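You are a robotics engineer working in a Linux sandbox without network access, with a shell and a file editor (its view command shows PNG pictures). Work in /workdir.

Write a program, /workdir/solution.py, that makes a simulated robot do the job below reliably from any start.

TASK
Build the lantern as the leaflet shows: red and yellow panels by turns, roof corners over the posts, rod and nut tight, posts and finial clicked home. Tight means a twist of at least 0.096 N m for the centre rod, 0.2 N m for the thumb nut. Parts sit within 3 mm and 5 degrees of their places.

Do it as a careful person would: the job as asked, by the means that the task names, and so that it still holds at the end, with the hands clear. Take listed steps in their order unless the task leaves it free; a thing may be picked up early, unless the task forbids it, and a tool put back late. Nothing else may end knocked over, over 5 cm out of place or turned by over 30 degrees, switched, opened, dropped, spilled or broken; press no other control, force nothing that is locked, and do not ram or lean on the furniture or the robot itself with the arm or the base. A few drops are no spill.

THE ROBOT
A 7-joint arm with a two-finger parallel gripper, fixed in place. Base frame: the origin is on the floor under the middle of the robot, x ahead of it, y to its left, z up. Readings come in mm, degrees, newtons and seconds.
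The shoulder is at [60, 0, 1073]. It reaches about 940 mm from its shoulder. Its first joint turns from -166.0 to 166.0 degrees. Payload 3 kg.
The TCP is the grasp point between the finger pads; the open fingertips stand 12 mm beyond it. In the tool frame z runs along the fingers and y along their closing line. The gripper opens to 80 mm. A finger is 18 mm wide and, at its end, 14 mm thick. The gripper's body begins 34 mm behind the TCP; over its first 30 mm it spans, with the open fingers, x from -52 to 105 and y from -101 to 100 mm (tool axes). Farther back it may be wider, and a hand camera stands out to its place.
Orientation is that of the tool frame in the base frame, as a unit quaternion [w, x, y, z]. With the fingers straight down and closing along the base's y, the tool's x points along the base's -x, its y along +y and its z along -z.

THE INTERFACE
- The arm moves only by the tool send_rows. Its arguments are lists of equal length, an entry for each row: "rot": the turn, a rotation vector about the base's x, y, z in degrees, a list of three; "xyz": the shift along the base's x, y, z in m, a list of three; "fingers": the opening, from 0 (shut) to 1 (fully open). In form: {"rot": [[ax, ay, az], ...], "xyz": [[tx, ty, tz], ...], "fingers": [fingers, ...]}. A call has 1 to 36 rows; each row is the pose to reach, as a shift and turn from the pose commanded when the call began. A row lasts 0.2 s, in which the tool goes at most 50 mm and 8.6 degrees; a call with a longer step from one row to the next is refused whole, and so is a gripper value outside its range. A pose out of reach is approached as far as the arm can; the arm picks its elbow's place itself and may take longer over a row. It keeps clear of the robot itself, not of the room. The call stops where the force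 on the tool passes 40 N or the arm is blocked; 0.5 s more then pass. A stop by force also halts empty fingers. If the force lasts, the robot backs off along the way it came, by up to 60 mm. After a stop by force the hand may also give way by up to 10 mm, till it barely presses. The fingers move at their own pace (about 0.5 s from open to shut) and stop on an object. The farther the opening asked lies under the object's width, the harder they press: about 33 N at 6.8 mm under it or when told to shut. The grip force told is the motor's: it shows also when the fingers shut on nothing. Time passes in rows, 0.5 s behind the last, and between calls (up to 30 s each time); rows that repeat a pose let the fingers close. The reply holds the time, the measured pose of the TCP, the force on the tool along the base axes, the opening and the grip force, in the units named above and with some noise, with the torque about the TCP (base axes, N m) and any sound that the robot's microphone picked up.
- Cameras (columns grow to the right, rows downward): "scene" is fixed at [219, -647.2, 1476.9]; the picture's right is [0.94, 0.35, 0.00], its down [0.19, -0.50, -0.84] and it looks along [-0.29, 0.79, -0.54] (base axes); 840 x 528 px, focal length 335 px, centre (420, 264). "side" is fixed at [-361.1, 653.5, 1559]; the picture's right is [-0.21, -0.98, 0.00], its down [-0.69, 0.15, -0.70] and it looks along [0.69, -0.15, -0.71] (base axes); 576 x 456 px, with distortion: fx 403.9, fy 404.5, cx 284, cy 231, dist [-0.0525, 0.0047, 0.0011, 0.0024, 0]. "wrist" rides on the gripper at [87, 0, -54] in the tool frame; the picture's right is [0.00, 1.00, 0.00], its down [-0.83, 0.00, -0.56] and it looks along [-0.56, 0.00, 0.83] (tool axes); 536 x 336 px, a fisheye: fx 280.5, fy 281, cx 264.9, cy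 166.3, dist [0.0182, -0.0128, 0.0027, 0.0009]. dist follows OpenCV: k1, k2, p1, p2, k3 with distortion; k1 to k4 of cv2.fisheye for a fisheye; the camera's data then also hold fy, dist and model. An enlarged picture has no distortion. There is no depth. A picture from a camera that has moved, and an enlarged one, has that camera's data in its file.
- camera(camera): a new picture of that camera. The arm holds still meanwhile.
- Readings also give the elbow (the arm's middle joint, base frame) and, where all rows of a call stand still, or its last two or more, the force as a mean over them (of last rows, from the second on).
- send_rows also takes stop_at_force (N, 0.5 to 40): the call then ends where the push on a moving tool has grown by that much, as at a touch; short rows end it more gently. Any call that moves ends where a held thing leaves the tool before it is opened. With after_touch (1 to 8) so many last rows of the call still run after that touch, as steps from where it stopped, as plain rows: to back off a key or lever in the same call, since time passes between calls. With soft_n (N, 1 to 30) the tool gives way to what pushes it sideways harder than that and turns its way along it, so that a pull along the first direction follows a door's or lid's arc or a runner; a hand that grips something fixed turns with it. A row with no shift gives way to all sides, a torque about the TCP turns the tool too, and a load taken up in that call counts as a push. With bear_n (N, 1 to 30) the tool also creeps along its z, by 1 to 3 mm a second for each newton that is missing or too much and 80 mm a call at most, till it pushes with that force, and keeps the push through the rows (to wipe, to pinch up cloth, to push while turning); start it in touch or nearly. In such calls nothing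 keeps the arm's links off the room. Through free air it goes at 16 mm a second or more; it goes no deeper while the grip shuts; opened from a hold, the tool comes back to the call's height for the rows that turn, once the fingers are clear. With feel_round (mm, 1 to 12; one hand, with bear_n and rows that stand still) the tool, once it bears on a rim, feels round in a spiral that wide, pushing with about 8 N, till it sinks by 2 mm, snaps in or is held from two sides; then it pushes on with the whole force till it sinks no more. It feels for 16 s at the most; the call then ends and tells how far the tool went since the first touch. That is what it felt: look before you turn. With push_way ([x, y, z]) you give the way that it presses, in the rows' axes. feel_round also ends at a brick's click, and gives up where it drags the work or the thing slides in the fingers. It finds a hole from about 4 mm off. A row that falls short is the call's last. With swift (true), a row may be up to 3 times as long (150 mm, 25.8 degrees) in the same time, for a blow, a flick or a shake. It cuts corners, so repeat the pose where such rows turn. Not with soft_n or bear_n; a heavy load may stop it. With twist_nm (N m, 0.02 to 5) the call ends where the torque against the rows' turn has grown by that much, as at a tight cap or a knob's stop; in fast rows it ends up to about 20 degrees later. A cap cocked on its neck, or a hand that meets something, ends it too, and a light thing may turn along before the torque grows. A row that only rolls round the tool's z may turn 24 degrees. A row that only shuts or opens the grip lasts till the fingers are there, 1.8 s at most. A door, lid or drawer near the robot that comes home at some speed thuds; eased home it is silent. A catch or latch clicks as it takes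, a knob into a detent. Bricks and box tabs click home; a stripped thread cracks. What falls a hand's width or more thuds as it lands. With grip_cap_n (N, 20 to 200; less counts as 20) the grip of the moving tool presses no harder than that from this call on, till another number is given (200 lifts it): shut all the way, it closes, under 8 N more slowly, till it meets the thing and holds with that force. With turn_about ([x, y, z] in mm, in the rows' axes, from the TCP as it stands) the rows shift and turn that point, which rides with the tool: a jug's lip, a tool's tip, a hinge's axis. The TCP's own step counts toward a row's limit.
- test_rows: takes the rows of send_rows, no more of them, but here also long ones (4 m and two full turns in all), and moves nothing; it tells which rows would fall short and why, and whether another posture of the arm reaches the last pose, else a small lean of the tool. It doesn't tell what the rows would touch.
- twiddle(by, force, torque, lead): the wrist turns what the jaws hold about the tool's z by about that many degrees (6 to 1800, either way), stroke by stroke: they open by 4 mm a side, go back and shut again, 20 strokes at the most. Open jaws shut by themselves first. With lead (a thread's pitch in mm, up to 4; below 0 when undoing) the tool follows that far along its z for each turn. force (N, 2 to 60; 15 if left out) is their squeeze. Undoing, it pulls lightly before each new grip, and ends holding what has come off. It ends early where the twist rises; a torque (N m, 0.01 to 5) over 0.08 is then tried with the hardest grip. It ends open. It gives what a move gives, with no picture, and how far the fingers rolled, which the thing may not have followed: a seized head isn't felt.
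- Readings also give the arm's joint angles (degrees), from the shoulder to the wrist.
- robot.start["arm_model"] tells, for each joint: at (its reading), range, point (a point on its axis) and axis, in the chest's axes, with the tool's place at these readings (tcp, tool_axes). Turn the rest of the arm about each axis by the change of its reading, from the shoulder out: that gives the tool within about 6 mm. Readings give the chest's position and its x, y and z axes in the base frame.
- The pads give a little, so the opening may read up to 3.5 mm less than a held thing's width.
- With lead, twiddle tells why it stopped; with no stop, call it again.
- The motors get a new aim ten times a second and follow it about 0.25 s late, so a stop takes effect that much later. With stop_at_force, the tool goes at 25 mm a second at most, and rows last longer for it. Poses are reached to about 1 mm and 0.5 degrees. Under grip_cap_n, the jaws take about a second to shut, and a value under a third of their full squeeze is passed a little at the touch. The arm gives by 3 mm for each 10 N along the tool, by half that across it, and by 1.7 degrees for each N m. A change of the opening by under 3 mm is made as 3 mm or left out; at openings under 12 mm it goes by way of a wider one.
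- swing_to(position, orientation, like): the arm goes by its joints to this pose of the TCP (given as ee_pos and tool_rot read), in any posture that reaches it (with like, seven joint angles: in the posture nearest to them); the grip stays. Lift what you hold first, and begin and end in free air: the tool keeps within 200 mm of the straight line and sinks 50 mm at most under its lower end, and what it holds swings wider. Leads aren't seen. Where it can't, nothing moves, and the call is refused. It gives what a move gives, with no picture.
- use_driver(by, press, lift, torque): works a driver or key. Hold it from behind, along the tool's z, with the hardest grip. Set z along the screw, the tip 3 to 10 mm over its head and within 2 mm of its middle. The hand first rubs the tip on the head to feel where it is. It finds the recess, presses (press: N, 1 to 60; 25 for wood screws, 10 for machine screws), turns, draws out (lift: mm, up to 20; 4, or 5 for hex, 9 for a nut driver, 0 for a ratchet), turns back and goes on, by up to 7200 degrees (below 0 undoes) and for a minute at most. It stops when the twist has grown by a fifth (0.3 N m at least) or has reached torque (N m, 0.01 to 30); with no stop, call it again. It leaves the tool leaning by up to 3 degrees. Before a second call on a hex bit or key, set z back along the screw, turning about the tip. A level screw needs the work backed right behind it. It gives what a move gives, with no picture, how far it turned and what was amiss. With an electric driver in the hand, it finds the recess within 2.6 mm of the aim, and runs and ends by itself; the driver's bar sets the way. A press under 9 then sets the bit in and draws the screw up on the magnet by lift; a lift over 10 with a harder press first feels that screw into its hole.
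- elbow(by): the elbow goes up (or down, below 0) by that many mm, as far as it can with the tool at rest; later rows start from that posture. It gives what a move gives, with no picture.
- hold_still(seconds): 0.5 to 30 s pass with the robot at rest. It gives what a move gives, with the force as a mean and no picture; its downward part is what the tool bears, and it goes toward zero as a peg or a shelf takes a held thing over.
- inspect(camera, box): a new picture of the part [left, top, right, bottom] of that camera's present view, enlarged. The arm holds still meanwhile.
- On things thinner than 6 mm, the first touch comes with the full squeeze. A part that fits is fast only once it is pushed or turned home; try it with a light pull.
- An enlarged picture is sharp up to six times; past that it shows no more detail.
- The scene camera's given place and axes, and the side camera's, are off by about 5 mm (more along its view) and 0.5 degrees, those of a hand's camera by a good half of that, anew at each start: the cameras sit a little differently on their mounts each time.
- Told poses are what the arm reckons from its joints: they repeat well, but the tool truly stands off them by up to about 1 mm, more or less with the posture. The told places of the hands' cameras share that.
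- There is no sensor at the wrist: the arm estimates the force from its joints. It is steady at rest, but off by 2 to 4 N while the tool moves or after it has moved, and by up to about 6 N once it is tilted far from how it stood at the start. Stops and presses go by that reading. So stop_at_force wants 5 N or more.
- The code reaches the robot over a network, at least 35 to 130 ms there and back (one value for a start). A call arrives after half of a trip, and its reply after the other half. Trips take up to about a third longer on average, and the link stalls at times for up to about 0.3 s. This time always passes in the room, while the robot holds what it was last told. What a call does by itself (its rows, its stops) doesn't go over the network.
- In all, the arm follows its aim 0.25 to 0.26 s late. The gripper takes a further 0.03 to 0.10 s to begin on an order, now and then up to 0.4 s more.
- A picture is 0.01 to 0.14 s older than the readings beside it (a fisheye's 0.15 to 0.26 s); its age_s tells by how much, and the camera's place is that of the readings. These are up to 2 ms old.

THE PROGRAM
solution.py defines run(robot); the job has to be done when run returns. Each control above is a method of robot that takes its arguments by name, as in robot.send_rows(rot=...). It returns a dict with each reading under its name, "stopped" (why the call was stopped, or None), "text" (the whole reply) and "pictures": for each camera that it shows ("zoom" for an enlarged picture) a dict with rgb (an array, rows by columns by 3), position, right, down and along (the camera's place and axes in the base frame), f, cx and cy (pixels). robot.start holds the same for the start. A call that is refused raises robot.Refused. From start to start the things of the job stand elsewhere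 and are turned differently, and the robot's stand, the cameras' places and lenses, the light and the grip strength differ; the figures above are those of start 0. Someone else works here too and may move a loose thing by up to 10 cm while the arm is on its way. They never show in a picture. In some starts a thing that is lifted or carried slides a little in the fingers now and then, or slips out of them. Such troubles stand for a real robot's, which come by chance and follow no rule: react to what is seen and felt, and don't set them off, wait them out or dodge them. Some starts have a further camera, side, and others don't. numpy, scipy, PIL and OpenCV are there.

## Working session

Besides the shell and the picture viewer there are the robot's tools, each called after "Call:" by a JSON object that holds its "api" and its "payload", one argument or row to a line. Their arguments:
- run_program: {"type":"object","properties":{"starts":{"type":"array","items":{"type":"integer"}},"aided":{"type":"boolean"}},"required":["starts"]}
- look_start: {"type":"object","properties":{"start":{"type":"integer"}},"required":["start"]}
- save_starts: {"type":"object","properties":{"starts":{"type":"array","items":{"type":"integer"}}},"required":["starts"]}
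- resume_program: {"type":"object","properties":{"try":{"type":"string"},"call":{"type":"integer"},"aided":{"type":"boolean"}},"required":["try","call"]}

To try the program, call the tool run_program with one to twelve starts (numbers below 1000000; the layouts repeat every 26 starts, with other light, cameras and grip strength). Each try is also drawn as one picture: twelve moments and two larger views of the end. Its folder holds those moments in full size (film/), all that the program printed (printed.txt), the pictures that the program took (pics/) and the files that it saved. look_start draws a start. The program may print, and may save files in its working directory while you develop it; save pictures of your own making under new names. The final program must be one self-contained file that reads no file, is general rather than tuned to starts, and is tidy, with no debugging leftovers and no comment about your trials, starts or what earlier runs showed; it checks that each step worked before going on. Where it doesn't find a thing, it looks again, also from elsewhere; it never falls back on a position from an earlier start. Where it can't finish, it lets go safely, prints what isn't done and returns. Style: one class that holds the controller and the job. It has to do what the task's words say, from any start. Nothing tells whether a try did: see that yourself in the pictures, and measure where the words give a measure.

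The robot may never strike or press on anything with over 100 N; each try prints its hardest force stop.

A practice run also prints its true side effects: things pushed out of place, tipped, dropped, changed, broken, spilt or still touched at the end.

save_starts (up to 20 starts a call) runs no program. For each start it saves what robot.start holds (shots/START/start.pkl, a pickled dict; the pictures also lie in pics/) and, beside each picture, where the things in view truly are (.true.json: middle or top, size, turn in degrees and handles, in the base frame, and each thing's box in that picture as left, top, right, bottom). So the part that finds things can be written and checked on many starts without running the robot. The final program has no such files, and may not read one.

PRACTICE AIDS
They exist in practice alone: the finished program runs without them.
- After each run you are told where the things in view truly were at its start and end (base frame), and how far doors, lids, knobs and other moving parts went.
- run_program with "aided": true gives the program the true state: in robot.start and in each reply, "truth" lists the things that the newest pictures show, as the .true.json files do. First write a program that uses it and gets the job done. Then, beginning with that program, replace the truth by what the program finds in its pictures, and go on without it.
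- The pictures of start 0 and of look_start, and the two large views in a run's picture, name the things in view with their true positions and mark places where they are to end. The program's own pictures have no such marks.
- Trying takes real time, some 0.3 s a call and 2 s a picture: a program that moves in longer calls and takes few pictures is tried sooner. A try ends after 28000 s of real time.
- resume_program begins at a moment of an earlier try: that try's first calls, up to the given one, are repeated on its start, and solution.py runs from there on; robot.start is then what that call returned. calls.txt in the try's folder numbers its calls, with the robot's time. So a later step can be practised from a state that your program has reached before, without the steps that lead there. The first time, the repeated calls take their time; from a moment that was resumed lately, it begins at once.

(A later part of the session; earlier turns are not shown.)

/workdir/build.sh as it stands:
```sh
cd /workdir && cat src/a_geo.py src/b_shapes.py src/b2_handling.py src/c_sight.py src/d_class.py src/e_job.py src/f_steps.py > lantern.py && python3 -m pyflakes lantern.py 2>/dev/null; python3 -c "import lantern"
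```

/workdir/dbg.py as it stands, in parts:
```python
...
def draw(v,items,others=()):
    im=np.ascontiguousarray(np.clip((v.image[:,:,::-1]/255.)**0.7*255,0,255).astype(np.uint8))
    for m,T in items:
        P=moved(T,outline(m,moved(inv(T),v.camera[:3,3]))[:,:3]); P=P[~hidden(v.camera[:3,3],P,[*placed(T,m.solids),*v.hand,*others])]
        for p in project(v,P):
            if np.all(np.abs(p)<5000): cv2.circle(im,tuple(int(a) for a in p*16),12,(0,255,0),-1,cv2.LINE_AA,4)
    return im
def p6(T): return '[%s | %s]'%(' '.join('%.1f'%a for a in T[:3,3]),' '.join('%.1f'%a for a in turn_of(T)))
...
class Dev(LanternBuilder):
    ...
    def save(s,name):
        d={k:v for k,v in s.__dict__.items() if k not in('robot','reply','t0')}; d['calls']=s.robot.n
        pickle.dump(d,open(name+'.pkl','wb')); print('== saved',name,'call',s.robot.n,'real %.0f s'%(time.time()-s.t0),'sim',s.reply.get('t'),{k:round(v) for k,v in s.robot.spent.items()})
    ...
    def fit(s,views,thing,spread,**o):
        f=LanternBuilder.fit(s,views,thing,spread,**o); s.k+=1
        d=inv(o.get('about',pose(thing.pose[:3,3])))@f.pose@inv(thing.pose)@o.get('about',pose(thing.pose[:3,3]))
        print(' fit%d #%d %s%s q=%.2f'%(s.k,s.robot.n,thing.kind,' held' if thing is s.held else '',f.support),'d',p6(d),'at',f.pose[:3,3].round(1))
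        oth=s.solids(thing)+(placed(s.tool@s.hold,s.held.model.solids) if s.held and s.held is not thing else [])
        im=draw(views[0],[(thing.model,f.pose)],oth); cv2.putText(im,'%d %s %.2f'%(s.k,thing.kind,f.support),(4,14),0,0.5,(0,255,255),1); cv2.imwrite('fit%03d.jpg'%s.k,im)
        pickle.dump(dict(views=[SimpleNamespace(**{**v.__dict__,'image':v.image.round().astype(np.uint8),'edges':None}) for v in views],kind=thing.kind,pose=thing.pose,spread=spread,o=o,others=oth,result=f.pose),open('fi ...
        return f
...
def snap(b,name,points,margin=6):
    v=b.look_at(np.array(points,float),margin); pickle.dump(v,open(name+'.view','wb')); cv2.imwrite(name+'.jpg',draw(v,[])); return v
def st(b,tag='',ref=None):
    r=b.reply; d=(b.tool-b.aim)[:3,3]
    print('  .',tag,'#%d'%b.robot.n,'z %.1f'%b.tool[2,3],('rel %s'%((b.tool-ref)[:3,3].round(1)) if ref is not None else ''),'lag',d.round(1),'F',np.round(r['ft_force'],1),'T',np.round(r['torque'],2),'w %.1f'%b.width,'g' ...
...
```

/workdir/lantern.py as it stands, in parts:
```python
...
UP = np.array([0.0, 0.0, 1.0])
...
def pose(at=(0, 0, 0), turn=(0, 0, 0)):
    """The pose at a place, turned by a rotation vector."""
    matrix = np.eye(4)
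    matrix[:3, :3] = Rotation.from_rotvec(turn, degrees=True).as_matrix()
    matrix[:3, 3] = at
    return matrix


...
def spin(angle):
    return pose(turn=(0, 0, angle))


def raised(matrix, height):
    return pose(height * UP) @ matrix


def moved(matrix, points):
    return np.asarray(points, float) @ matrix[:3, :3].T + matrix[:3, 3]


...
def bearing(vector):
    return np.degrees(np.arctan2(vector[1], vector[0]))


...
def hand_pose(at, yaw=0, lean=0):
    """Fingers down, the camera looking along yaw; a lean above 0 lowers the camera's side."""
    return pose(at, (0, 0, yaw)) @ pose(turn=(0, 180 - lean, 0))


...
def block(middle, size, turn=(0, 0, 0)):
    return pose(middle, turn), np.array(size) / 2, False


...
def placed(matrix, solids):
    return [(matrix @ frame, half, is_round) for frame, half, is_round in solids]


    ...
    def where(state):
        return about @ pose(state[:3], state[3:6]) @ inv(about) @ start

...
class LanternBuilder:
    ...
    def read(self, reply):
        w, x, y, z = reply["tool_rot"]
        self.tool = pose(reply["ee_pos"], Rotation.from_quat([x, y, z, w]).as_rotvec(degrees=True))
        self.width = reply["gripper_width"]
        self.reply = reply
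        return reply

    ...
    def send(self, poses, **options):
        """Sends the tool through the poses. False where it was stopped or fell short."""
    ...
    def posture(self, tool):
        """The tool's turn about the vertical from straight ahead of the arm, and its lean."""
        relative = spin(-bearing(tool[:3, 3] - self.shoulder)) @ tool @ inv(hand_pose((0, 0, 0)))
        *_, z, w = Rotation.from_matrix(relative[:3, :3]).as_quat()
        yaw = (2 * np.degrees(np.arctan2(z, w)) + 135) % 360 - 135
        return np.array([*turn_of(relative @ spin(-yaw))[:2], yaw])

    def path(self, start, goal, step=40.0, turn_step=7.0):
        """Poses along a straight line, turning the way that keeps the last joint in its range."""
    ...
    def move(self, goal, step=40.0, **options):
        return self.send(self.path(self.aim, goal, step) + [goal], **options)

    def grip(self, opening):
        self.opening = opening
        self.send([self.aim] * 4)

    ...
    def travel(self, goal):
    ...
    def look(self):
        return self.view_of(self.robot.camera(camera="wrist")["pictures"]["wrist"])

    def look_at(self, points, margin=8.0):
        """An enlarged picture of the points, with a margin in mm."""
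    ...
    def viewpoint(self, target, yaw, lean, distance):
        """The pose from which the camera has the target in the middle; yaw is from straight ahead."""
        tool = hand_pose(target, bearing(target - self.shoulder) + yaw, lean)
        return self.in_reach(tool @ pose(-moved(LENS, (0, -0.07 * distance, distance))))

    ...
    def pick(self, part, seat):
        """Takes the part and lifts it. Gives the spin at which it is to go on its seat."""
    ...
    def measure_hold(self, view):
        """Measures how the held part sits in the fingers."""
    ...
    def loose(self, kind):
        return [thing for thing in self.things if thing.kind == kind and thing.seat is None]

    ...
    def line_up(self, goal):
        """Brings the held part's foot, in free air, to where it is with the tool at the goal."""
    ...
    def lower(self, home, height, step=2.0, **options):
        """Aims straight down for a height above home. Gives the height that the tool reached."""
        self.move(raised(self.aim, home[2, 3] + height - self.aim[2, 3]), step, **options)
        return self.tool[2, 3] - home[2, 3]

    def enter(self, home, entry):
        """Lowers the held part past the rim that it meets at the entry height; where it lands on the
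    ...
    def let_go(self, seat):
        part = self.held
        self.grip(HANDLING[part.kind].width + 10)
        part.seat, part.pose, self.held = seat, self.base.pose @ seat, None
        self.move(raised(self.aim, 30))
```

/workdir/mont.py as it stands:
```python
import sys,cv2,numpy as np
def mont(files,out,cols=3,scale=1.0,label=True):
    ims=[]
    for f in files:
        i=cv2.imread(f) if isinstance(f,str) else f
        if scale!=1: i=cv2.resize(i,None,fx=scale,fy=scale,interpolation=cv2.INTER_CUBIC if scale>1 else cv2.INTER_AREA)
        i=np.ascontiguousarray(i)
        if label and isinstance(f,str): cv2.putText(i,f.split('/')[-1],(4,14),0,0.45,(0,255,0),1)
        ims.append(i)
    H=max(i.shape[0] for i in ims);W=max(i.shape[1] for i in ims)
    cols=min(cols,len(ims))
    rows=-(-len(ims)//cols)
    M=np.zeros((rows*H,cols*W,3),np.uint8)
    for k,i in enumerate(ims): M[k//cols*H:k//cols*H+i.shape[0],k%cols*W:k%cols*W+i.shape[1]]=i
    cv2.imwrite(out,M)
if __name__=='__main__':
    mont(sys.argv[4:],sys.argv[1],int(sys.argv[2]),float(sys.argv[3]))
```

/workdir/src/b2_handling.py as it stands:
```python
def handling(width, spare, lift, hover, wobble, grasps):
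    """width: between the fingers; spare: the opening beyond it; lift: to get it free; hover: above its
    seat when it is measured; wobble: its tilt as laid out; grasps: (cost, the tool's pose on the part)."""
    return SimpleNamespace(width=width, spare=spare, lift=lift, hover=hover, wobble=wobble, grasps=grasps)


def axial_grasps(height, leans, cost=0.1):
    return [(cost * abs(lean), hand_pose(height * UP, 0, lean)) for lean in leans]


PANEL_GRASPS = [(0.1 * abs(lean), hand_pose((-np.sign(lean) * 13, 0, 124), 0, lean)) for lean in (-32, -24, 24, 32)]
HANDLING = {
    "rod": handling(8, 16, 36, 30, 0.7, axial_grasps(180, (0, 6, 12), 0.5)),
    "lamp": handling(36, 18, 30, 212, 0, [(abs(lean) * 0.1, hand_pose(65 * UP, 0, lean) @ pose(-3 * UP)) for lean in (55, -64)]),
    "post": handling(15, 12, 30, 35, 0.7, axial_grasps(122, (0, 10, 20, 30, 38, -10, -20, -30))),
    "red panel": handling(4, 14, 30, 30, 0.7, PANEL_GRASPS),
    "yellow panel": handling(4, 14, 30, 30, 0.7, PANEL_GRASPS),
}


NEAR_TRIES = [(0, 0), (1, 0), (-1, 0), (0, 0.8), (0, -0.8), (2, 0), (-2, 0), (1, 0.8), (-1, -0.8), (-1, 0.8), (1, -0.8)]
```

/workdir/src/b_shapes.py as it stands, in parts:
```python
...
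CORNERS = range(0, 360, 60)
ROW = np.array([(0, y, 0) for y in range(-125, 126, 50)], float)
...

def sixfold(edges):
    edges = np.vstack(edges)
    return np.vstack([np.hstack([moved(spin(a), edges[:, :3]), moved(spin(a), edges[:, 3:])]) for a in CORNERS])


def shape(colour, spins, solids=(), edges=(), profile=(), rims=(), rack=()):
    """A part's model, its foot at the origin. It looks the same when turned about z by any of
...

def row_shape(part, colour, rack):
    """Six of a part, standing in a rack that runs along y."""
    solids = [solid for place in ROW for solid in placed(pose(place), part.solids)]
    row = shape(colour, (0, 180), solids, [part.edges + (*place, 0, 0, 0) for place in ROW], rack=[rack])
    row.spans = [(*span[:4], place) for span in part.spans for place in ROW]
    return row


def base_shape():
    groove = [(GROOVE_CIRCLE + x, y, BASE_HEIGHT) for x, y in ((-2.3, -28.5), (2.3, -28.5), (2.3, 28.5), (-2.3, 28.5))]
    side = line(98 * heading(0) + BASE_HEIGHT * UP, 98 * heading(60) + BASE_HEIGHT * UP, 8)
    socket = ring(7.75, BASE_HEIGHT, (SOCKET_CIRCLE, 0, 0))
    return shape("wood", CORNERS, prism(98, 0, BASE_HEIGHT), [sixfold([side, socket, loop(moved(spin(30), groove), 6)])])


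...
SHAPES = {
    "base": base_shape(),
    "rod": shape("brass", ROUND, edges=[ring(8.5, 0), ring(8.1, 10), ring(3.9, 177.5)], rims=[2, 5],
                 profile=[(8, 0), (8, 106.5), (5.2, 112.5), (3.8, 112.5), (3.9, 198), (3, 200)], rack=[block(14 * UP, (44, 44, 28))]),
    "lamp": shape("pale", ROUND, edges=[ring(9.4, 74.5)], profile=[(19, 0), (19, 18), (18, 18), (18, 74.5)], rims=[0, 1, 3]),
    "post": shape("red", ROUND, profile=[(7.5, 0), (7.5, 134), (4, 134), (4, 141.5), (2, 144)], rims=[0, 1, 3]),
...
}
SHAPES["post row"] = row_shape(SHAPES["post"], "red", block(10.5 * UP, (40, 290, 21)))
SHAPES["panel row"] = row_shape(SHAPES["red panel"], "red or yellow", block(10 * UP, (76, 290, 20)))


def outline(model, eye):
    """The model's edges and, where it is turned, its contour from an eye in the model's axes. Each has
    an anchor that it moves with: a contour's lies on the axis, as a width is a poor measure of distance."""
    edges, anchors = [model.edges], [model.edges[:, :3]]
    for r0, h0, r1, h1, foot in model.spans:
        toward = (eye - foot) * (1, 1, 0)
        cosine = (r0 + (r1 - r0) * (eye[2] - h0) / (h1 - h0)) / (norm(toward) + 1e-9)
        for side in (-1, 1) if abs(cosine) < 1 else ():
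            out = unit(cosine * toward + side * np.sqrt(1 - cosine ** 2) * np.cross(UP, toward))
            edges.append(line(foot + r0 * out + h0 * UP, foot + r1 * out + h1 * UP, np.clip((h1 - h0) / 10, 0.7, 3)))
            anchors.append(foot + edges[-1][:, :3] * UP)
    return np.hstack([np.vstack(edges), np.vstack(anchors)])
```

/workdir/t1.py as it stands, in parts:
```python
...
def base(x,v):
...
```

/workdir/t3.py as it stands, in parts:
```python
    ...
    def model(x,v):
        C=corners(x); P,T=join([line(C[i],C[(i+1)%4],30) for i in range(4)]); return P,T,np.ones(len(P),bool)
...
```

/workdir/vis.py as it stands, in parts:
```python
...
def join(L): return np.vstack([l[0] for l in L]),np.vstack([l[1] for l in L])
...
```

View /workdir/v/a.png

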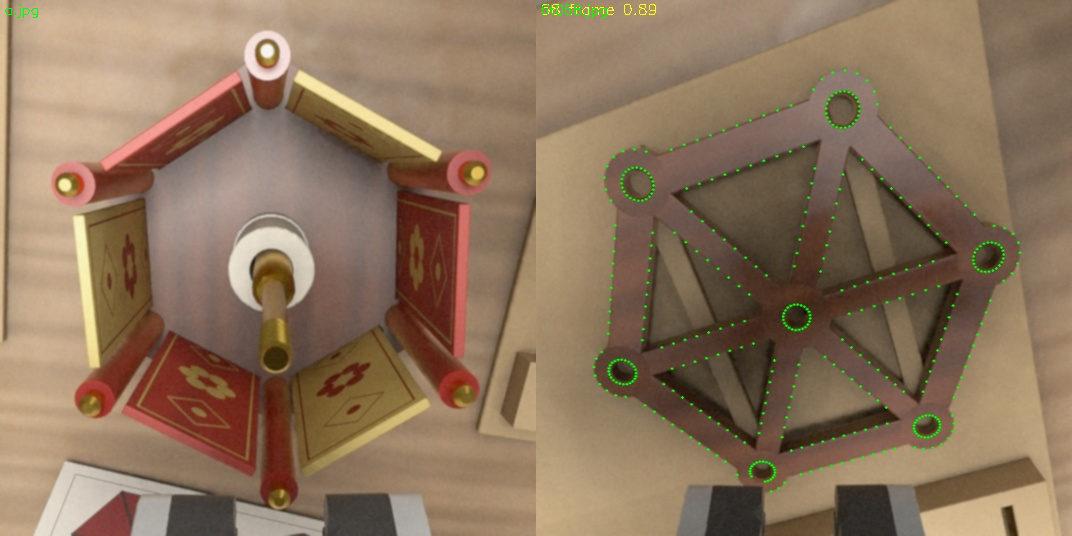

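```bash
cd /workdir
python3 - <<'E'
s=open('src/b_shapes.py').read()
a=s.index('def row_shape('); b=s.index('def base_shape(')
s=s[:a]+'''def combined(parts, colour="", spins=(0,), rack=()):
    """One model of several upright parts, each given as its model and its pose."""
    whole = shape(colour, spins, [solid for model, where in parts for solid in placed(where, model.solids)],
                  [shifted_edges(where, model.edges) for model, where in parts], rack=rack)
    whole.spans = [(*span[:4], where[:3, 3]) for model, where in parts for span in model.spans]
    return whole


'''+s[b:]
s=s.replace('''def sixfold(edges):
    edges = np.vstack(edges)
    return np.vstack([np.hstack([moved(spin(a), edges[:, :3]), moved(spin(a), edges[:, 3:])]) for a in CORNERS])
''','''def shifted_edges(matrix, edges):
    return np.hstack([moved(matrix, edges[:, :3]), edges[:, 3:] @ matrix[:3, :3].T])


def sixfold(edges):
    return np.vstack([shifted_edges(spin(angle), np.vstack(edges)) for angle in CORNERS])
''')
s=s.replace('''SHAPES["post row"] = row_shape(SHAPES["post"], "red", block(10.5 * UP, (40, 290, 21)))
SHAPES["panel row"] = row_shape(SHAPES["red panel"], "red or yellow", block(10 * UP, (76, 290, 20)))
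''','''SHAPES["post row"] = combined([(SHAPES["post"], pose(place)) for place in ROW], "red", (0, 180),
                              [block(10.5 * UP, (40, 290, 21))])
SHAPES["panel row"] = combined([(SHAPES["red panel"], pose(place)) for place in ROW], "red or yellow", (0, 180),
                               [block(10 * UP, (76, 290, 20))])
''')
s=s.replace("(eye[2] - h0)","(eye[2] - foot[2] - h0)")
s=s.replace("anchors.append(foot + edges[-1][:, :3] * UP)","anchors.append(foot * (1, 1, 0) + edges[-1][:, :3] * UP)")
open('src/b_shapes.py','w').write(s)
s=open('src/b2_handling.py').read()
s=s.replace('''    "yellow panel": handling(4, 14, 30, 30, 0.7, PANEL_GRASPS),
''','''    "yellow panel": handling(4, 14, 30, 30, 0.7, PANEL_GRASPS),
    "frame": handling(10.5, 9, 30, 96, 0.1, [(0, hand_pose((40, 0, 12)))]),
    "roof": handling(32, 16, 30, 86, 0.1, [(0, hand_pose(46 * UP, yaw)) for yaw in (0, 30)]),
''')
open('src/b2_handling.py','w').write(s)
E
bash build.sh
cat > solution.py <<'E'
import sys; sys.path.insert(0,'/workdir')
from dbg import *
def lantern(b,kinds,yaw,side=0,dist=300,h=150):
    th=SimpleNamespace(kind='+'.join(kinds),pose=b.base.pose,model=combined([(t.model,t.seat) for t in b.things if t.kind in kinds and t.seat is not None]))
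    vp=b.viewpoint(moved(b.base.pose,h*UP),yaw,0,dist)@pose((0,side,0)); b.travel(vp)
    v=b.look_at(moved(th.pose,th.model.edges[:,:3])); f=b.fit([v],th,(2,2,0.6,0.1,0.1,1.5)); b.base.pose=f.pose
    for t in b.things:
        if t.seat is not None: t.pose=f.pose@t.seat
def run(robot):
    b=Dev(robot,('030_start0','panels_in'))
    fr=b.loose('frame')[0]; seat=pose(150*UP)
    put=b.pick(fr,seat); st(b,'picked')
    home=b.base.pose@seat@spin(put)@inv(b.hold); print(b.posture(home))
    lantern(b,('post','rod'),b.posture(home)[2])
    v=b.look(); f=b.fit([v],SimpleNamespace(kind='frame',model=fr.model,pose=v.tool@b.hold),(1.5,.5,1.5,.5,1.5,.5),about=v.tool)
    b.hold=inv(v.tool)@f.pose
    home=b.base.pose@seat@spin(put)@inv(b.hold); b.travel(raised(home,96)); snap(b,'a',moved(b.tool@b.hold,fr.model.skin))
    h2=b.enter(home,84); print('entered',(h2-home)[:3,3]); 
    for h in (40,13,7,3,-3): b.lower(h2,h,8 if h>10 else 2); st(b,'h%d'%h,home)
    b.lower(h2,b.tool[2,3]-h2[2,3]); b.let_go(seat@spin(put))
    b.move(raised(b.aim,70)); b.save('frame_on')
    v=b.look(); b.fit([v],fr,(1,1,2,1,1,1))
    ro=b.loose('roof')[0]; seat=pose(160*UP)
    put=b.pick(ro,seat); st(b,'picked'); home=b.base.pose@seat@spin(put)@inv(b.hold); print(b.posture(home))
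    lantern(b,('frame','rod'),b.posture(home)[2],side=230,dist=260)
    v=b.look(); f=b.fit([v],SimpleNamespace(kind='roof',model=ro.model,pose=v.tool@b.hold),(1.5,.5,1.5,.5,1.5,.5),about=v.tool)
    home=b.base.pose@seat@spin(put)@inv(b.hold); b.travel(raised(home,86)); b.home=home; b.put=put; b.save('roof_over')
    b.line_up(raised(home,77))
    for h in (68,60,50,42,34,26,10,4,-3):
        b.lower(home,h,3); st(b,'h%d'%h,home)
        if b.reply['ft_force'][2]>8: break
E
```

```text
(no output)
```

Call:
{"api": "resume_program", "payload": {
  "try": "030_start0",
  "call": 425
}}

```text
start 0: the program ran to its end; ended at 755 s after 43 calls; force stops 0; side effects: nl roof is still touched; picture: runs/031_start0/film.png
truly, at the start (base frame, mm): lantern base middle [444.0, 513.0, 763.0], turned -124.0 degrees; red panel middle [595.0, 412.0, 814.0], turned -133.0 degrees; yellow panel middle [704.0, 309.0, 814.0], turned -133.0 degrees; red panel middle [632.0, 378.0, 814.0], turned -133.0 degrees; yellow panel middle [741.0, 274.0, 814.0], turned -133.0 degrees; red panel middle [668.0, 343.0, 814.0], turned -133.0 degrees; yellow panel middle [777.0, 240.0, 814.0], turned -133.0 degrees; tube lamp middle [638.0, 130.0, 785.0], turned 79.0 degrees; spoked top frame middle [539.0, 258.0, 760.0], turned -43.0 degrees; lantern roof middle [198.0, 636.0, 772.0], turned -46.0 degrees; centre rod middle [137.0, 793.0, 848.0], turned 44.0 degrees; thumb nut middle [602.0, 85.0, 754.0], turned 56.0 degrees; roof finial middle [34.0, 696.0, 759.0], turned -135.0 degrees; corner post middle [191.0, 859.0, 820.0], turned 44.0 degrees; corner post middle [226.0, 823.0, 820.0], turned 44.0 degrees; corner post middle [260.0, 787.0, 820.0],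 turned 44.0 degrees
truly, at the end (base frame, mm): lantern base middle [442.0, 514.0, 763.0], turned -125.0 degrees; red panel middle [503.0, 542.0, 822.0], turned -65.0 degrees; yellow panel middle [448.0, 581.0, 822.0], turned 175.0 degrees; yellow panel middle [381.0, 485.0, 822.0], turned -65.0 degrees; red panel middle [435.0, 446.0, 822.0], turned 175.0 degrees; yellow panel middle [497.0, 474.0, 822.0], turned -125.0 degrees; tube lamp middle [442.0, 513.0, 811.0], turned 149.0 degrees; spoked top frame middle [442.0, 514.0, 896.0], turned -65.0 degrees; lantern roof middle [443.0, 514.0, 941.0], turned -73.0 degrees; centre rod middle [442.0, 514.0, 874.0], turned -179.0 degrees; thumb nut middle [602.0, 85.0, 754.0], turned 56.0 degrees; roof finial middle [31.0, 699.0, 759.0], turned 158.0 degrees; corner post middle [397.0, 450.0, 828.0], turned 25.0 degrees; corner post middle [364.0, 521.0, 828.0], turned 11.0 degrees; corner post middle [474.0, 443.0, 828.0], turned 25.0 degrees; corner post middle [409.0, 584.0, 828.0], turned 40.0 degrees
[0.3 0.8 0.6 | -0.0 -0.0 -0.0] at [539.3 258.6 754.8]
  . picked #432 z 797.2  lag [-0.1 -0.1  0.4] F [-3.3 -0.7 -0.3] T [-0.3  -0.38  0.3 ] w 10.4 g 33.1 
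[-0.15  0.01  1.48]
 fit53 #434 post+rod q=0.87 d [0.3 0.2 0.1 | -0.0 -0.0 -0.0] at [441.4 513.3 740.3]
 fit54 #435 frame q=0.86 d [0.0 -0.1 0.1 | -0.0 -0.2 -0.2] at [ 381.7  427.4 1083.9]
entered [0. 0. 0.]
  . h40 #440 z 942.5 rel [ 0.2  0.1 40. ] lag [ 0.2  0.1 -0. ] F [-2.3 -1.8  0.7] T [-0.17 -0.19  0.39] w 10.4 g 32.8 
  . h13 #441 z 915.6 rel [ 0.2 -0.  13.1] lag [ 0.2 -0.   0.1] F [-1.6 -0.8  0.5] T [-0.13 -0.49  0.23] w 10.4 g 33.4 
  . h7 #442 z 909.6 rel [0.3 0.5 7.1] lag [0.3 0.5 0.1] F [-1.1 -1.8  0.8] T [ 0.02 -0.19  0.24] w 10.4 g 32.7 
  . h3 #443 z 905.9 rel [-0.  -0.   3.4] lag [-0.  -0.   0.4] F [-1.5 -0.9  1.4] T [-0.18 -0.32  0.16] w 10.4 g 33.1 
  . h-3 #444 z 903.2 rel [0.3 0.6 0.7] lag [0.3 0.6 3.7] F [-3.5 -1.9  6.1] T [-0.05 -0.54  0.35] w 10.4 g 33.5 
== saved frame_on call 448 real 53 s sim 728.3 {'test_rows': 0, 'send_rows': 47, 'inspect': 3, 'camera': 2}
 fit55 #449 frame q=0.84 d [0.4 0.0 0.5 | -0.3 0.2 -0.1] at [441.9 513.5 890.8]
 plan roof pick [-0.  0. 26.] 566 put spin 0 tests 1 0.4s
 fit56 #452 roof q=0.97 d [0.7 1.1 0.3 | 0.0 0.0 0.1] at [197.6 635.8 748. ]
  . picked #456 z 823.9  lag [ 0.6  0.1 -0.1] F [-2.7 -1.9 -0.7] T [ 0.08 -0.27  0.19] w 29.3 g 32.8 
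[-0.13  0.21 31.73]
 fit57 #458 frame+rod q=0.80 d [0.6 1.0 -0.1 | 0.0 0.0 0.2] at [442.1 514.3 740.3]
 fit58 #459 roof q=0.55 d [-0.3 -0.1 -0.3 | 0.1 0.3 0.0] at [ 209.2  488.9 1015.4]
== saved roof_over call 460 real 83 s sim 743.4 {'test_rows': 1, 'send_rows': 72, 'inspect': 5, 'camera': 4}
  . h68 #462 z 1014.6 rel [-0.1  0.1 67.9] lag [-0.1  0.1 -0.1] F [-1.6 -2.5 -0.4] T [-0.03 -0.3   0.25] w 29.3 g 32.6 
  . h60 #463 z 1006.6 rel [-0.4  0.1 59.9] lag [-0.4  0.1 -0.1] F [-1.8 -2.3 -1. ] T [-0.09 -0.33  0.37] w 29.3 g 33.0 
  . h50 #464 z 996.7 rel [-0.1 -0.1 50. ] lag [-0.1 -0.1  0. ] F [-1.8 -1.1 -0.1] T [-0.06 -0.12  0.26] w 29.3 g 33.2 
  . h42 #465 z 989.0 rel [-0.3  0.1 42.3] lag [-0.3  0.1  0.3] F [-2.5 -2.7 -0.5] T [ 0.02 -0.24  0.1 ] w 29.3 g 33.5 
  . h34 #466 z 980.8 rel [-0.5 -0.2 34.1] lag [-0.5 -0.2  0.1] F [-1.4 -0.1 -0.5] T [-0.35 -0.17  0.32] w 29.3 g 32.7 
  . h26 #467 z 972.8 rel [-0.5 -0.  26.1] lag [-0.5 -0.   0.1] F [-3.7 -2.7 -0.7] T [-0.01 -0.46  0.37] w 29.3 g 33.2 
  . h10 #468 z 962.8 rel [ 0.3 -0.4 16.1] lag [ 0.3 -0.4  6.1] F [-6.6 -3.4 13.2] T [-0.33 -0.33  0.21] w 29.3 g 32.5
```

```bash
cd /workdir; python3 mont.py v/a.png 4 0.7 runs/031_start0/fit*.jpg runs/031_start0/a.jpg
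```

```text
(no output)
```

View /workdir/v/a.png

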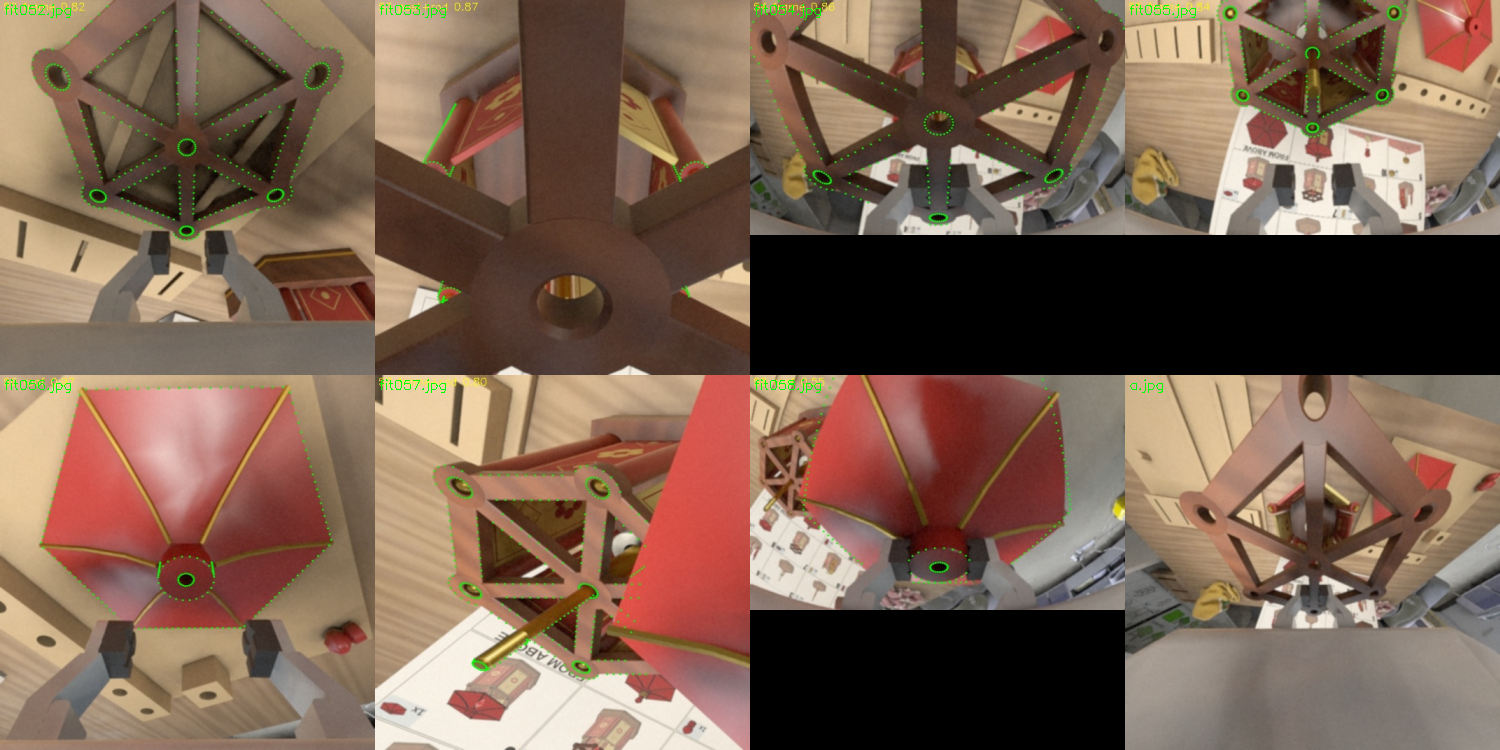

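```bash
cd /workdir
tail -3 runs/031_start0/calls.txt | cut -c1-200
cat > solution.py <<'E'
import sys; sys.path.insert(0,'/workdir')
from dbg import *
def run(robot):
    b=Dev(robot,('031_start0','roof_over')); home=b.home
    b.line_up(raised(home,77))
    for h in (40,22,18,14,10):
        b.lower(home,h,3); st(b,'h%d'%h,home)
    snap(b,'a',moved(b.tool,[(0,0,-30),(0,0,20)]),12)
    for cam,box in (('scene',[540,200,660,300]),('side',None)):
        p=robot.start['pictures'].get(cam) or b.robot.camera(camera=cam)['pictures'][cam]
        d=moved(b.base.pose,150*UP)-np.array(p['position']); c=np.array([d@p['right'],d@p['down']])/(d@p['along'])*p['f']+[p['cx'],p['cy']]
        z=b.robot.inspect(camera=cam,box=[int(c[0]-45),int(c[1]-45),int(c[0]+45),int(c[1]+45)])['pictures']['zoom']; cv2.imwrite(cam+'.jpg',z['rgb'][:,:,::-1])
    b.lower(home,16,3); b.grip(50); st(b,'open',home); b.held=None
    b.move(raised(b.aim,30)); snap(b,'b',moved(home,[(0,0,-45),(0,0,20)]),22)
    b.travel(b.viewpoint(moved(b.base.pose,170*UP),0,50,200)); snap(b,'c',moved(b.base.pose,[(0,0,120),(0,0,240)]),40)
E
```

```text
466 751.4 s send_rows
467 752.7 s send_rows
468 754.7 s send_rows
```

Call:
{"api": "resume_program", "payload": {
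  "try": "031_start0",
  "call": 460
}}

```text
start 0: the program ran to its end; ended at 765 s after 21 calls; force stops 0; side effects: none; picture: runs/032_start0/film.png
truly, at the start (base frame, mm): lantern base middle [444.0, 513.0, 763.0], turned -124.0 degrees; red panel middle [595.0, 412.0, 814.0], turned -133.0 degrees; yellow panel middle [704.0, 309.0, 814.0], turned -133.0 degrees; red panel middle [632.0, 378.0, 814.0], turned -133.0 degrees; yellow panel middle [741.0, 274.0, 814.0], turned -133.0 degrees; red panel middle [668.0, 343.0, 814.0], turned -133.0 degrees; yellow panel middle [777.0, 240.0, 814.0], turned -133.0 degrees; tube lamp middle [638.0, 130.0, 785.0], turned 79.0 degrees; spoked top frame middle [539.0, 258.0, 760.0], turned -43.0 degrees; lantern roof middle [198.0, 636.0, 772.0], turned -46.0 degrees; centre rod middle [137.0, 793.0, 848.0], turned 44.0 degrees; thumb nut middle [602.0, 85.0, 754.0], turned 56.0 degrees; roof finial middle [34.0, 696.0, 759.0], turned -135.0 degrees; corner post middle [191.0, 859.0, 820.0], turned 44.0 degrees; corner post middle [226.0, 823.0, 820.0], turned 44.0 degrees; corner post middle [260.0, 787.0, 820.0], turned 44.0 degrees
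truly, at the end (base frame, mm): lantern base middle [442.0, 514.0, 763.0], turned -125.0 degrees; red panel middle [386.0, 552.0, 822.0], turned -125.0 degrees; yellow panel middle [381.0, 485.0, 822.0], turned -65.0 degrees; red panel middle [435.0, 446.0, 822.0], turned 175.0 degrees; yellow panel middle [497.0, 474.0, 822.0], turned -125.0 degrees; tube lamp middle [442.0, 513.0, 811.0], turned 149.0 degrees; spoked top frame middle [442.0, 514.0, 896.0], turned -65.0 degrees; lantern roof middle [442.0, 514.0, 925.0], turned -73.0 degrees; centre rod middle [442.0, 514.0, 874.0], turned -179.0 degrees; thumb nut middle [602.0, 85.0, 754.0], turned 56.0 degrees; roof finial middle [31.0, 699.0, 759.0], turned 158.0 degrees; corner post middle [397.0, 450.0, 828.0], turned 25.0 degrees; corner post middle [364.0, 521.0, 828.0], turned 11.0 degrees; corner post middle [474.0, 443.0, 828.0], turned 25.0 degrees; corner post middle [409.0, 584.0, 828.0], turned 40.0 degrees; corner post middle [519.0, 506.0, 828.0], turned -5.0 degrees
  . h40 #466 z 986.8 rel [ 0.  -0.3 40.1] lag [-0.1 -0.2  0.1] F [-1.8  0.1 -0.5] T [-0.36 -0.17  0.33] w 29.3 g 33.3 
  . h22 #467 z 968.9 rel [-0.2 -0.2 22.2] lag [-0.3 -0.1  0.2] F [-2.9  0.3 -1.1] T [-0.19 -0.38  0.15] w 29.3 g 32.9 
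  . h18 #468 z 964.7 rel [-0.1 -0.4 18. ] lag [-0.2 -0.3  0. ] F [-2.7 -0.3  0.6] T [-0.21 -0.42  0.21] w 29.3 g 32.7 
  . h14 #469 z 962.9 rel [ 0.1 -0.3 16.2] lag [ 0.  -0.2  2.2] F [-5.8 -2.7  4.3] T [-0.26 -0.42  0.45] w 29.3 g 32.8 
  . h10 #470 z 962.8 rel [ 0.2 -0.3 16.1] lag [ 0.1 -0.2  6.1] F [-7.4 -4.3 12.2] T [-0.31 -0.36  0.45] w 29.3 g 33.0 
  . open #477 z 962.9 rel [ 0.  -0.3 16.2] lag [-0.1 -0.2  0.2] F [-2.6 -2.2  1.2] T [ 0.07 -0.38  0.33] w 50.4 g 0.0
```

```bash
cd /workdir; python3 mont.py v/a.png 3 0.8 runs/032_start0/{a,scene,side,b,c}.jpg
```

```text
(no output)
```

View /workdir/v/a.png

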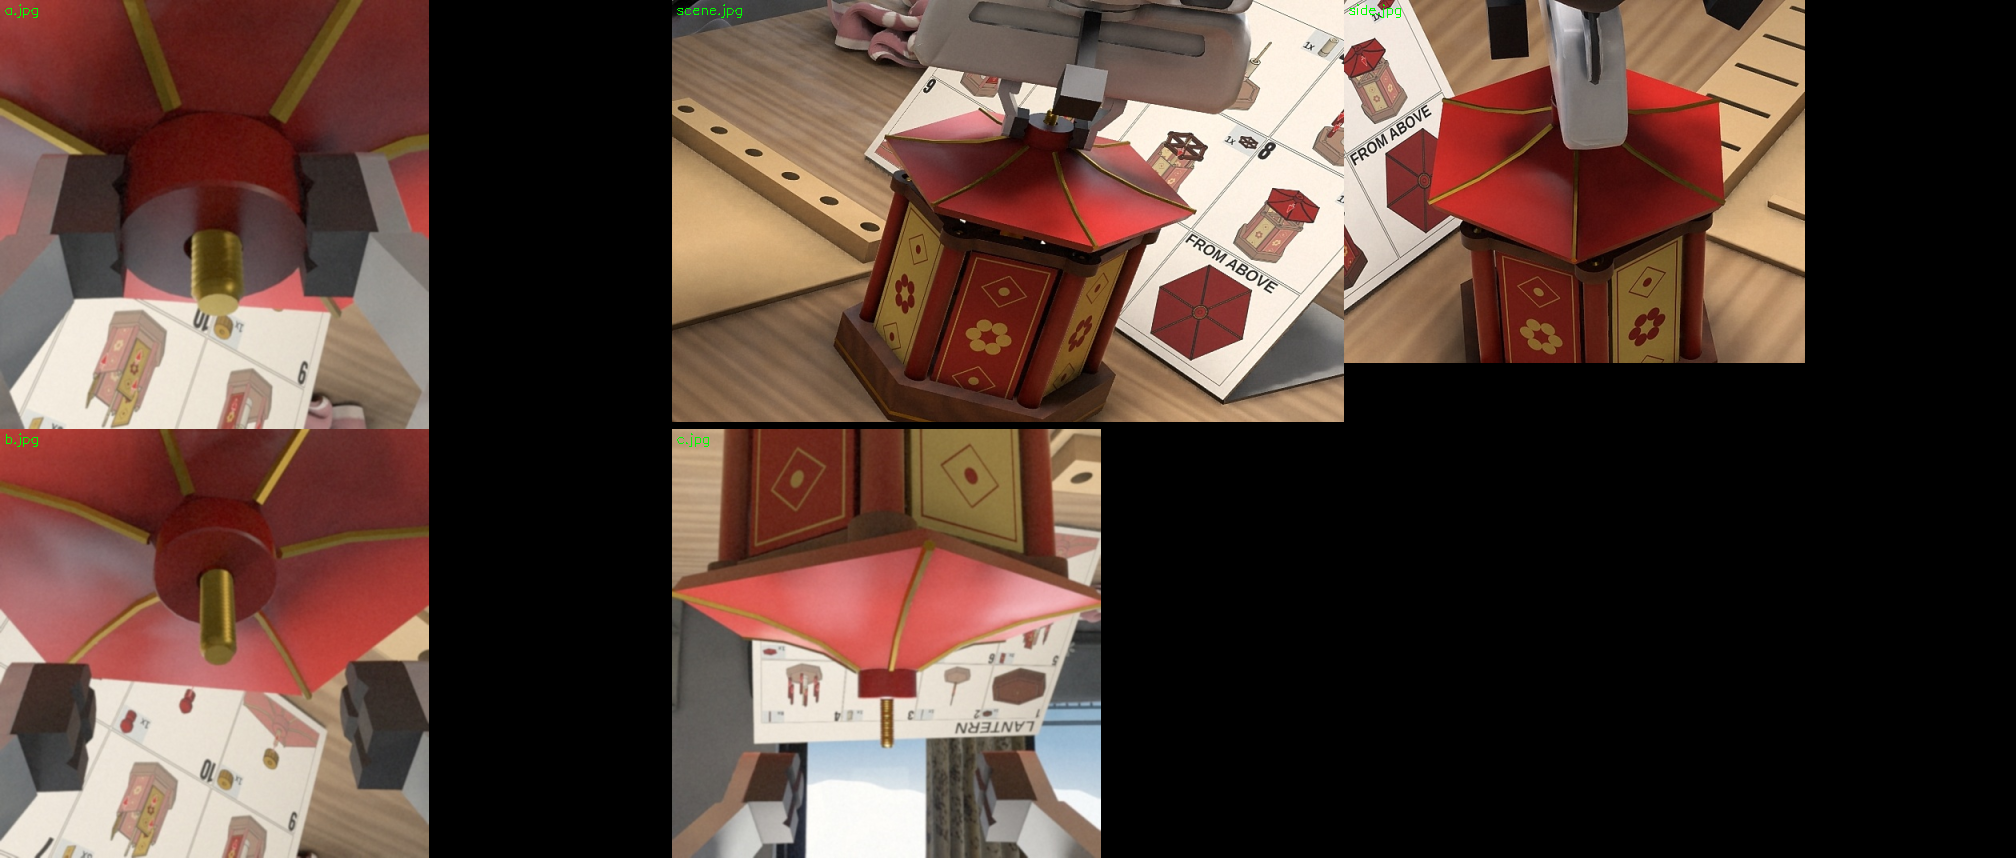

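```bash
cd /workdir
python3 - <<'E'
s=open('src/b2_handling.py').read()
s=s.replace('''for yaw in (0, 30)]),
''','''for yaw in (0, 30)]),
    "nut": handling(29, 14, 30, 37, 0.1, axial_grasps(14.5, (0,))),
''')
open('src/b2_handling.py','w').write(s)
E
bash build.sh
cat > solution.py <<'E'
import sys; sys.path.insert(0,'/workdir')
from dbg import *
def lantern(b,kinds,yaw,side=0,dist=300,h=150):
    th=SimpleNamespace(kind='+'.join(kinds),pose=b.base.pose,model=combined([(t.model,t.seat) for t in b.things if t.kind in kinds and t.seat is not None]))
    if dist: b.travel(b.viewpoint(moved(b.base.pose,h*UP),yaw,0,dist)@pose((0,side,0)))
    v=b.look_at(moved(th.pose,th.model.edges[:,:3])); f=b.fit([v],th,(2,2,0.6,0.1,0.1,1.5)); b.base.pose=f.pose
    for t in b.things:
        if t.seat is not None: t.pose=f.pose@t.seat
def run(robot):
    b=Dev(robot,('031_start0','roof_over')); b.robot.n=481; b.read(robot.start); b.aim=b.tool; b.opening=50
    ro=b.held; b.held=None; ro.seat=pose(160.7*UP,(0,0,-8)); ro.pose=b.base.pose@ro.seat
    b.travel(b.viewpoint(moved(b.base.pose,190*UP),0,-10,240)); v=b.look_at(moved(ro.pose,ro.model.skin)); f=b.fit([v],ro,(1,1,1,.5,.5,3)); ro.seat=inv(b.base.pose)@f.pose; print(p6(ro.seat))
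    nut=b.loose('nut')[0]; seat=pose(208.7*UP)
    put=b.pick(nut,seat); st(b,'picked'); home=b.base.pose@seat@inv(b.hold); put=185-b.posture(home)[2]
    home=b.base.pose@seat@spin(put)@inv(b.hold); b.travel(raised(home,45)); lantern(b,('roof','rod'),0,dist=0)
    b.measure_hold(b.look_at(moved(b.tool@b.hold,nut.model.skin)))
    home=b.base.pose@seat@spin(put)@inv(b.hold); b.home=home; b.save('nut_over')
    b.line_up(raised(home,28)); snap(b,'a',moved(b.tool,[(0,0,-10),(0,0,40)]),12)
    for h in (23,20,17,14):
        b.lower(home,h); st(b,'h%d'%h,home)
        if b.reply['ft_force'][2]>5: break
    roll=lambda a,s=22: [b.aim@spin(x) for x in np.linspace(0,a,int(abs(a)/s)+2)[1:]]
    for k in range(4): b.send(roll(70),bear_n=6); st(b,'turn',home)
    snap(b,'b',moved(b.tool,[(0,0,-10),(0,0,40)]),12); b.save('nut_started')
E
tail -1 runs/032_start0/calls.txt
```

```text
481 764.7 s inspect
```

Call:
{"api": "resume_program", "payload": {
  "try": "032_start0",
  "call": 481
}}

```text
start 0: the program ran to its end; ended at 801 s after 26 calls; force stops 0; side effects: nl nut is still touched; picture: runs/033_start0/film.png
truly, at the start (base frame, mm): lantern base middle [444.0, 513.0, 763.0], turned -124.0 degrees; red panel middle [595.0, 412.0, 814.0], turned -133.0 degrees; yellow panel middle [704.0, 309.0, 814.0], turned -133.0 degrees; red panel middle [632.0, 378.0, 814.0], turned -133.0 degrees; yellow panel middle [741.0, 274.0, 814.0], turned -133.0 degrees; red panel middle [668.0, 343.0, 814.0], turned -133.0 degrees; yellow panel middle [777.0, 240.0, 814.0], turned -133.0 degrees; tube lamp middle [638.0, 130.0, 785.0], turned 79.0 degrees; spoked top frame middle [539.0, 258.0, 760.0], turned -43.0 degrees; lantern roof middle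 [198.0, 636.0, 772.0], turned -46.0 degrees; centre rod middle [137.0, 793.0, 848.0], turned 44.0 degrees; thumb nut middle [602.0, 85.0, 754.0], turned 56.0 degrees; roof finial middle [34.0, 696.0, 759.0], turned -135.0 degrees; corner post middle [191.0, 859.0, 820.0], turned 44.0 degrees; corner post middle [226.0, 823.0, 820.0], turned 44.0 degrees; corner post middle [260.0, 787.0, 820.0], turned 44.0 degrees
truly, at the end (base frame, mm): lantern base middle [442.0, 514.0, 763.0], turned -125.0 degrees; red panel middle [503.0, 542.0, 822.0], turned -65.0 degrees; red panel middle [386.0, 552.0, 822.0], turned -125.0 degrees; yellow panel middle [381.0, 485.0, 822.0], turned -65.0 degrees; red panel middle [435.0, 446.0, 822.0], turned 175.0 degrees; yellow panel middle [497.0, 474.0, 822.0], turned -125.0 degrees; spoked top frame middle [442.0, 514.0, 896.0], turned -65.0 degrees; lantern roof middle [442.0, 514.0, 925.0], turned -73.0 degrees; centre rod middle [442.0, 514.0, 874.0], turned -179.0 degrees; thumb nut middle [442.0, 514.0, 963.0], turned -19.0 degrees; roof finial middle [31.0, 699.0, 759.0], turned 158.0 degrees; corner post middle [397.0, 450.0, 828.0], turned 25.0 degrees; corner post middle [364.0, 521.0, 828.0], turned 11.0 degrees; corner post middle [474.0, 443.0, 828.0], turned 25.0 degrees; corner post middle [409.0, 585.0, 828.0], turned 40.0 degrees; corner post middle [519.0, 506.0, 828.0], turned -5.0 degrees
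 fit59 #483 roof q=0.89 d [-0.4 0.2 0.1 | -0.0 -0.1 0.5] at [441.7 514.6 901. ]
[-0.4 0.1 160.8 | 0.0 -0.1 -7.5]
 plan nut pick [-0.  0. 21.] 472 put spin 45 tests 1 0.5s
 fit60 #486 nut q=0.60 d [0.0 1.1 0.1 | -0.0 -0.0 -0.0] at [602.3  84.7 747.9]
  . picked #490 z 792.4  lag [-0.5  0.6 -0. ] F [-1.6 -2.5 -1.7] T [ 0.07 -0.38  0.2 ] w 27.4 g 33.5 
 fit61 #493 roof+rod q=0.81 d [0.0 -0.2 0.0 | -0.0 -0.0 0.0] at [442.1 514.1 740.3]
 fit62 #494 nut held q=0.65 d [-0.0 0.6 -0.2 | -0.0 -0.0 0.0] at [442.6 514.5 994.3]
== saved nut_over call 494 real 37 s sim 787.2 {'send_rows': 31, 'inspect': 5, 'test_rows': 0}
  . h23 #501 z 988.8 rel [ 0.3  0.5 25.4] lag [-0.2  0.7  2.4] F [-3.2 -0.8  3.5] T [-0.21 -0.41  0.06] w 27.4 g 33.1 
  . h20 #502 z 988.8 rel [ 0.5  0.7 25.4] lag [0.  0.9 5.4] F [-4.9 -2.3  9.6] T [-0.25 -0.36  0.06] w 27.4 g 32.9 
  . turn #503 z 989.0 rel [ 1.3 -0.1 25.6] lag [0. 0. 0.] F [-5.4 -3.   5.5] T [-0.08 -0.29  0.38] w 27.4 g 32.9 
  . turn #504 z 984.7 rel [-0.   0.3 21.3] lag [0. 0. 0.] F [-3.9 -4.1 -0.8] T [ 0.11 -0.45  0.14] w 27.4 g 33.0 
  . turn #505 z 974.7 rel [ 0.2  0.1 11.3] lag [0. 0. 0.] F [-2.  -2.2 -0.2] T [-0.19 -0.27  0.21] w 27.4 g 32.7 
  . turn #506 z 970.7 rel [-0.2 -0.6  7.3] lag [0. 0. 0.] F [-4.3 -6.2  5.1] T [ 0.09 -0.35  0.39] w 27.4 g 33.0 
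== saved nut_started call 507 real 83 s sim 800.8 {'send_rows': 75, 'inspect': 7, 'test_rows': 0}
```

```bash
cd /workdir; python3 mont.py v/a.png 3 0.7 runs/033_start0/fit*.jpg runs/033_start0/{a,b}.jpg
```

```text
(no output)
```

View /workdir/v/a.png

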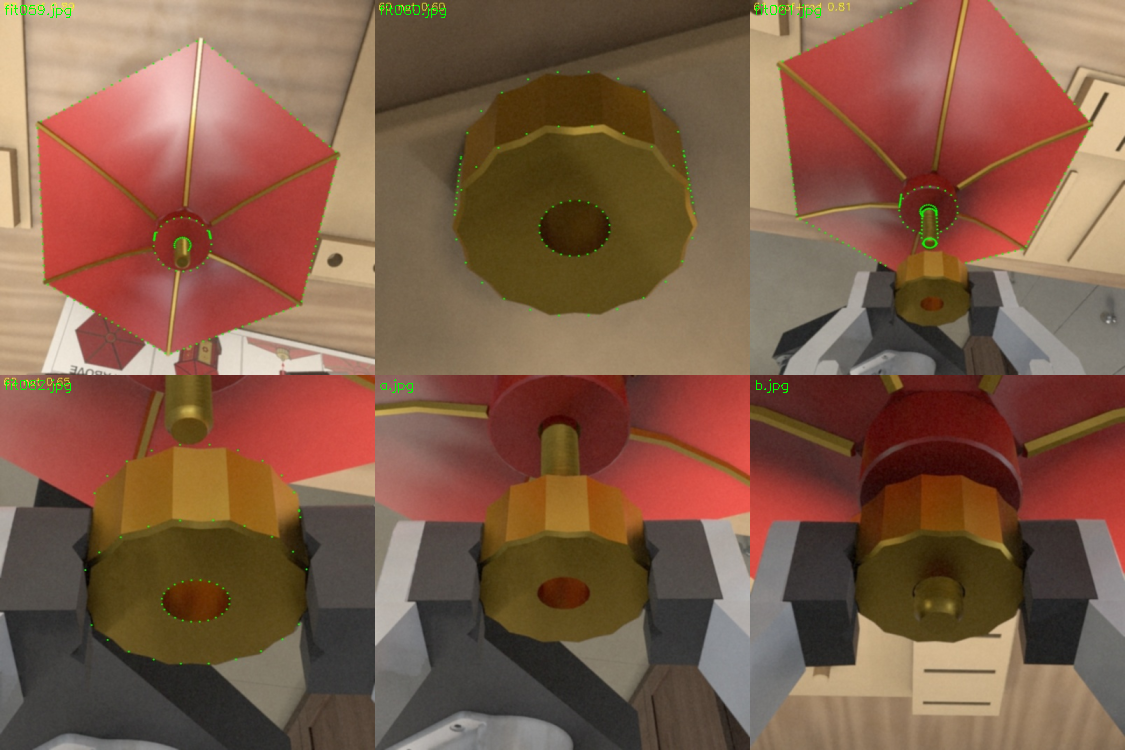

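```bash
cd /workdir
cat > solution.py <<'E'
import sys; sys.path.insert(0,'/workdir')
from dbg import *
def run(robot):
    b=Dev(robot,('033_start0','nut_started'))
    roll=lambda a,s=22: [b.aim@spin(x) for x in np.linspace(0,a,int(abs(a)/s)+2)[1:]]
    top=moved(b.base.pose,223.2*UP); az=bearing(top-b.shoulder); h=7.3
    def home(yaw):
        g=hand_pose(top+h*UP,az+yaw); b.opening=40; b.send([b.aim]*2); b.aim=b.tool
        b.send(roll(b.posture(b.aim)[2]-yaw)); b.move(g); b.aim=b.tool; b.move(g); b.opening=0; b.send([b.aim]*2)
    for k in range(10):
        home(190); b.send([b.aim]*4,bear_n=7); z=b.tool[2,3]
        r=roll(290); ok=b.send(r+r[-1:],bear_n=7,twist_nm=0.25); turned=190-b.posture(b.tool)[2]
        h-=turned/360*1.25; print(k,'turned %.0f sank %.1f h %.1f w %.1f'%(turned,z-b.tool[2,3],h,b.width),b.reply['torque'])
        if turned<15: break
    b.save('nut_down')
    home(100); b.opening=40; b.send([b.aim]*2)
    v=b.look_at(moved(b.base.pose,[(0,0,200),(0,0,240)]),20); cv2.imwrite('a.jpg',draw(v,[]))
    for tq in (0.22,0.3):
        home(100); r=b.read(b.robot.twiddle(by=40,force=20,torque=tq,lead=1.25)); b.aim=b.tool; print(tq,r['fingers rolled'],r['strokes'],r['stopped'])
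    b.save('nut_checked')
E
```

```text
(no output)
```

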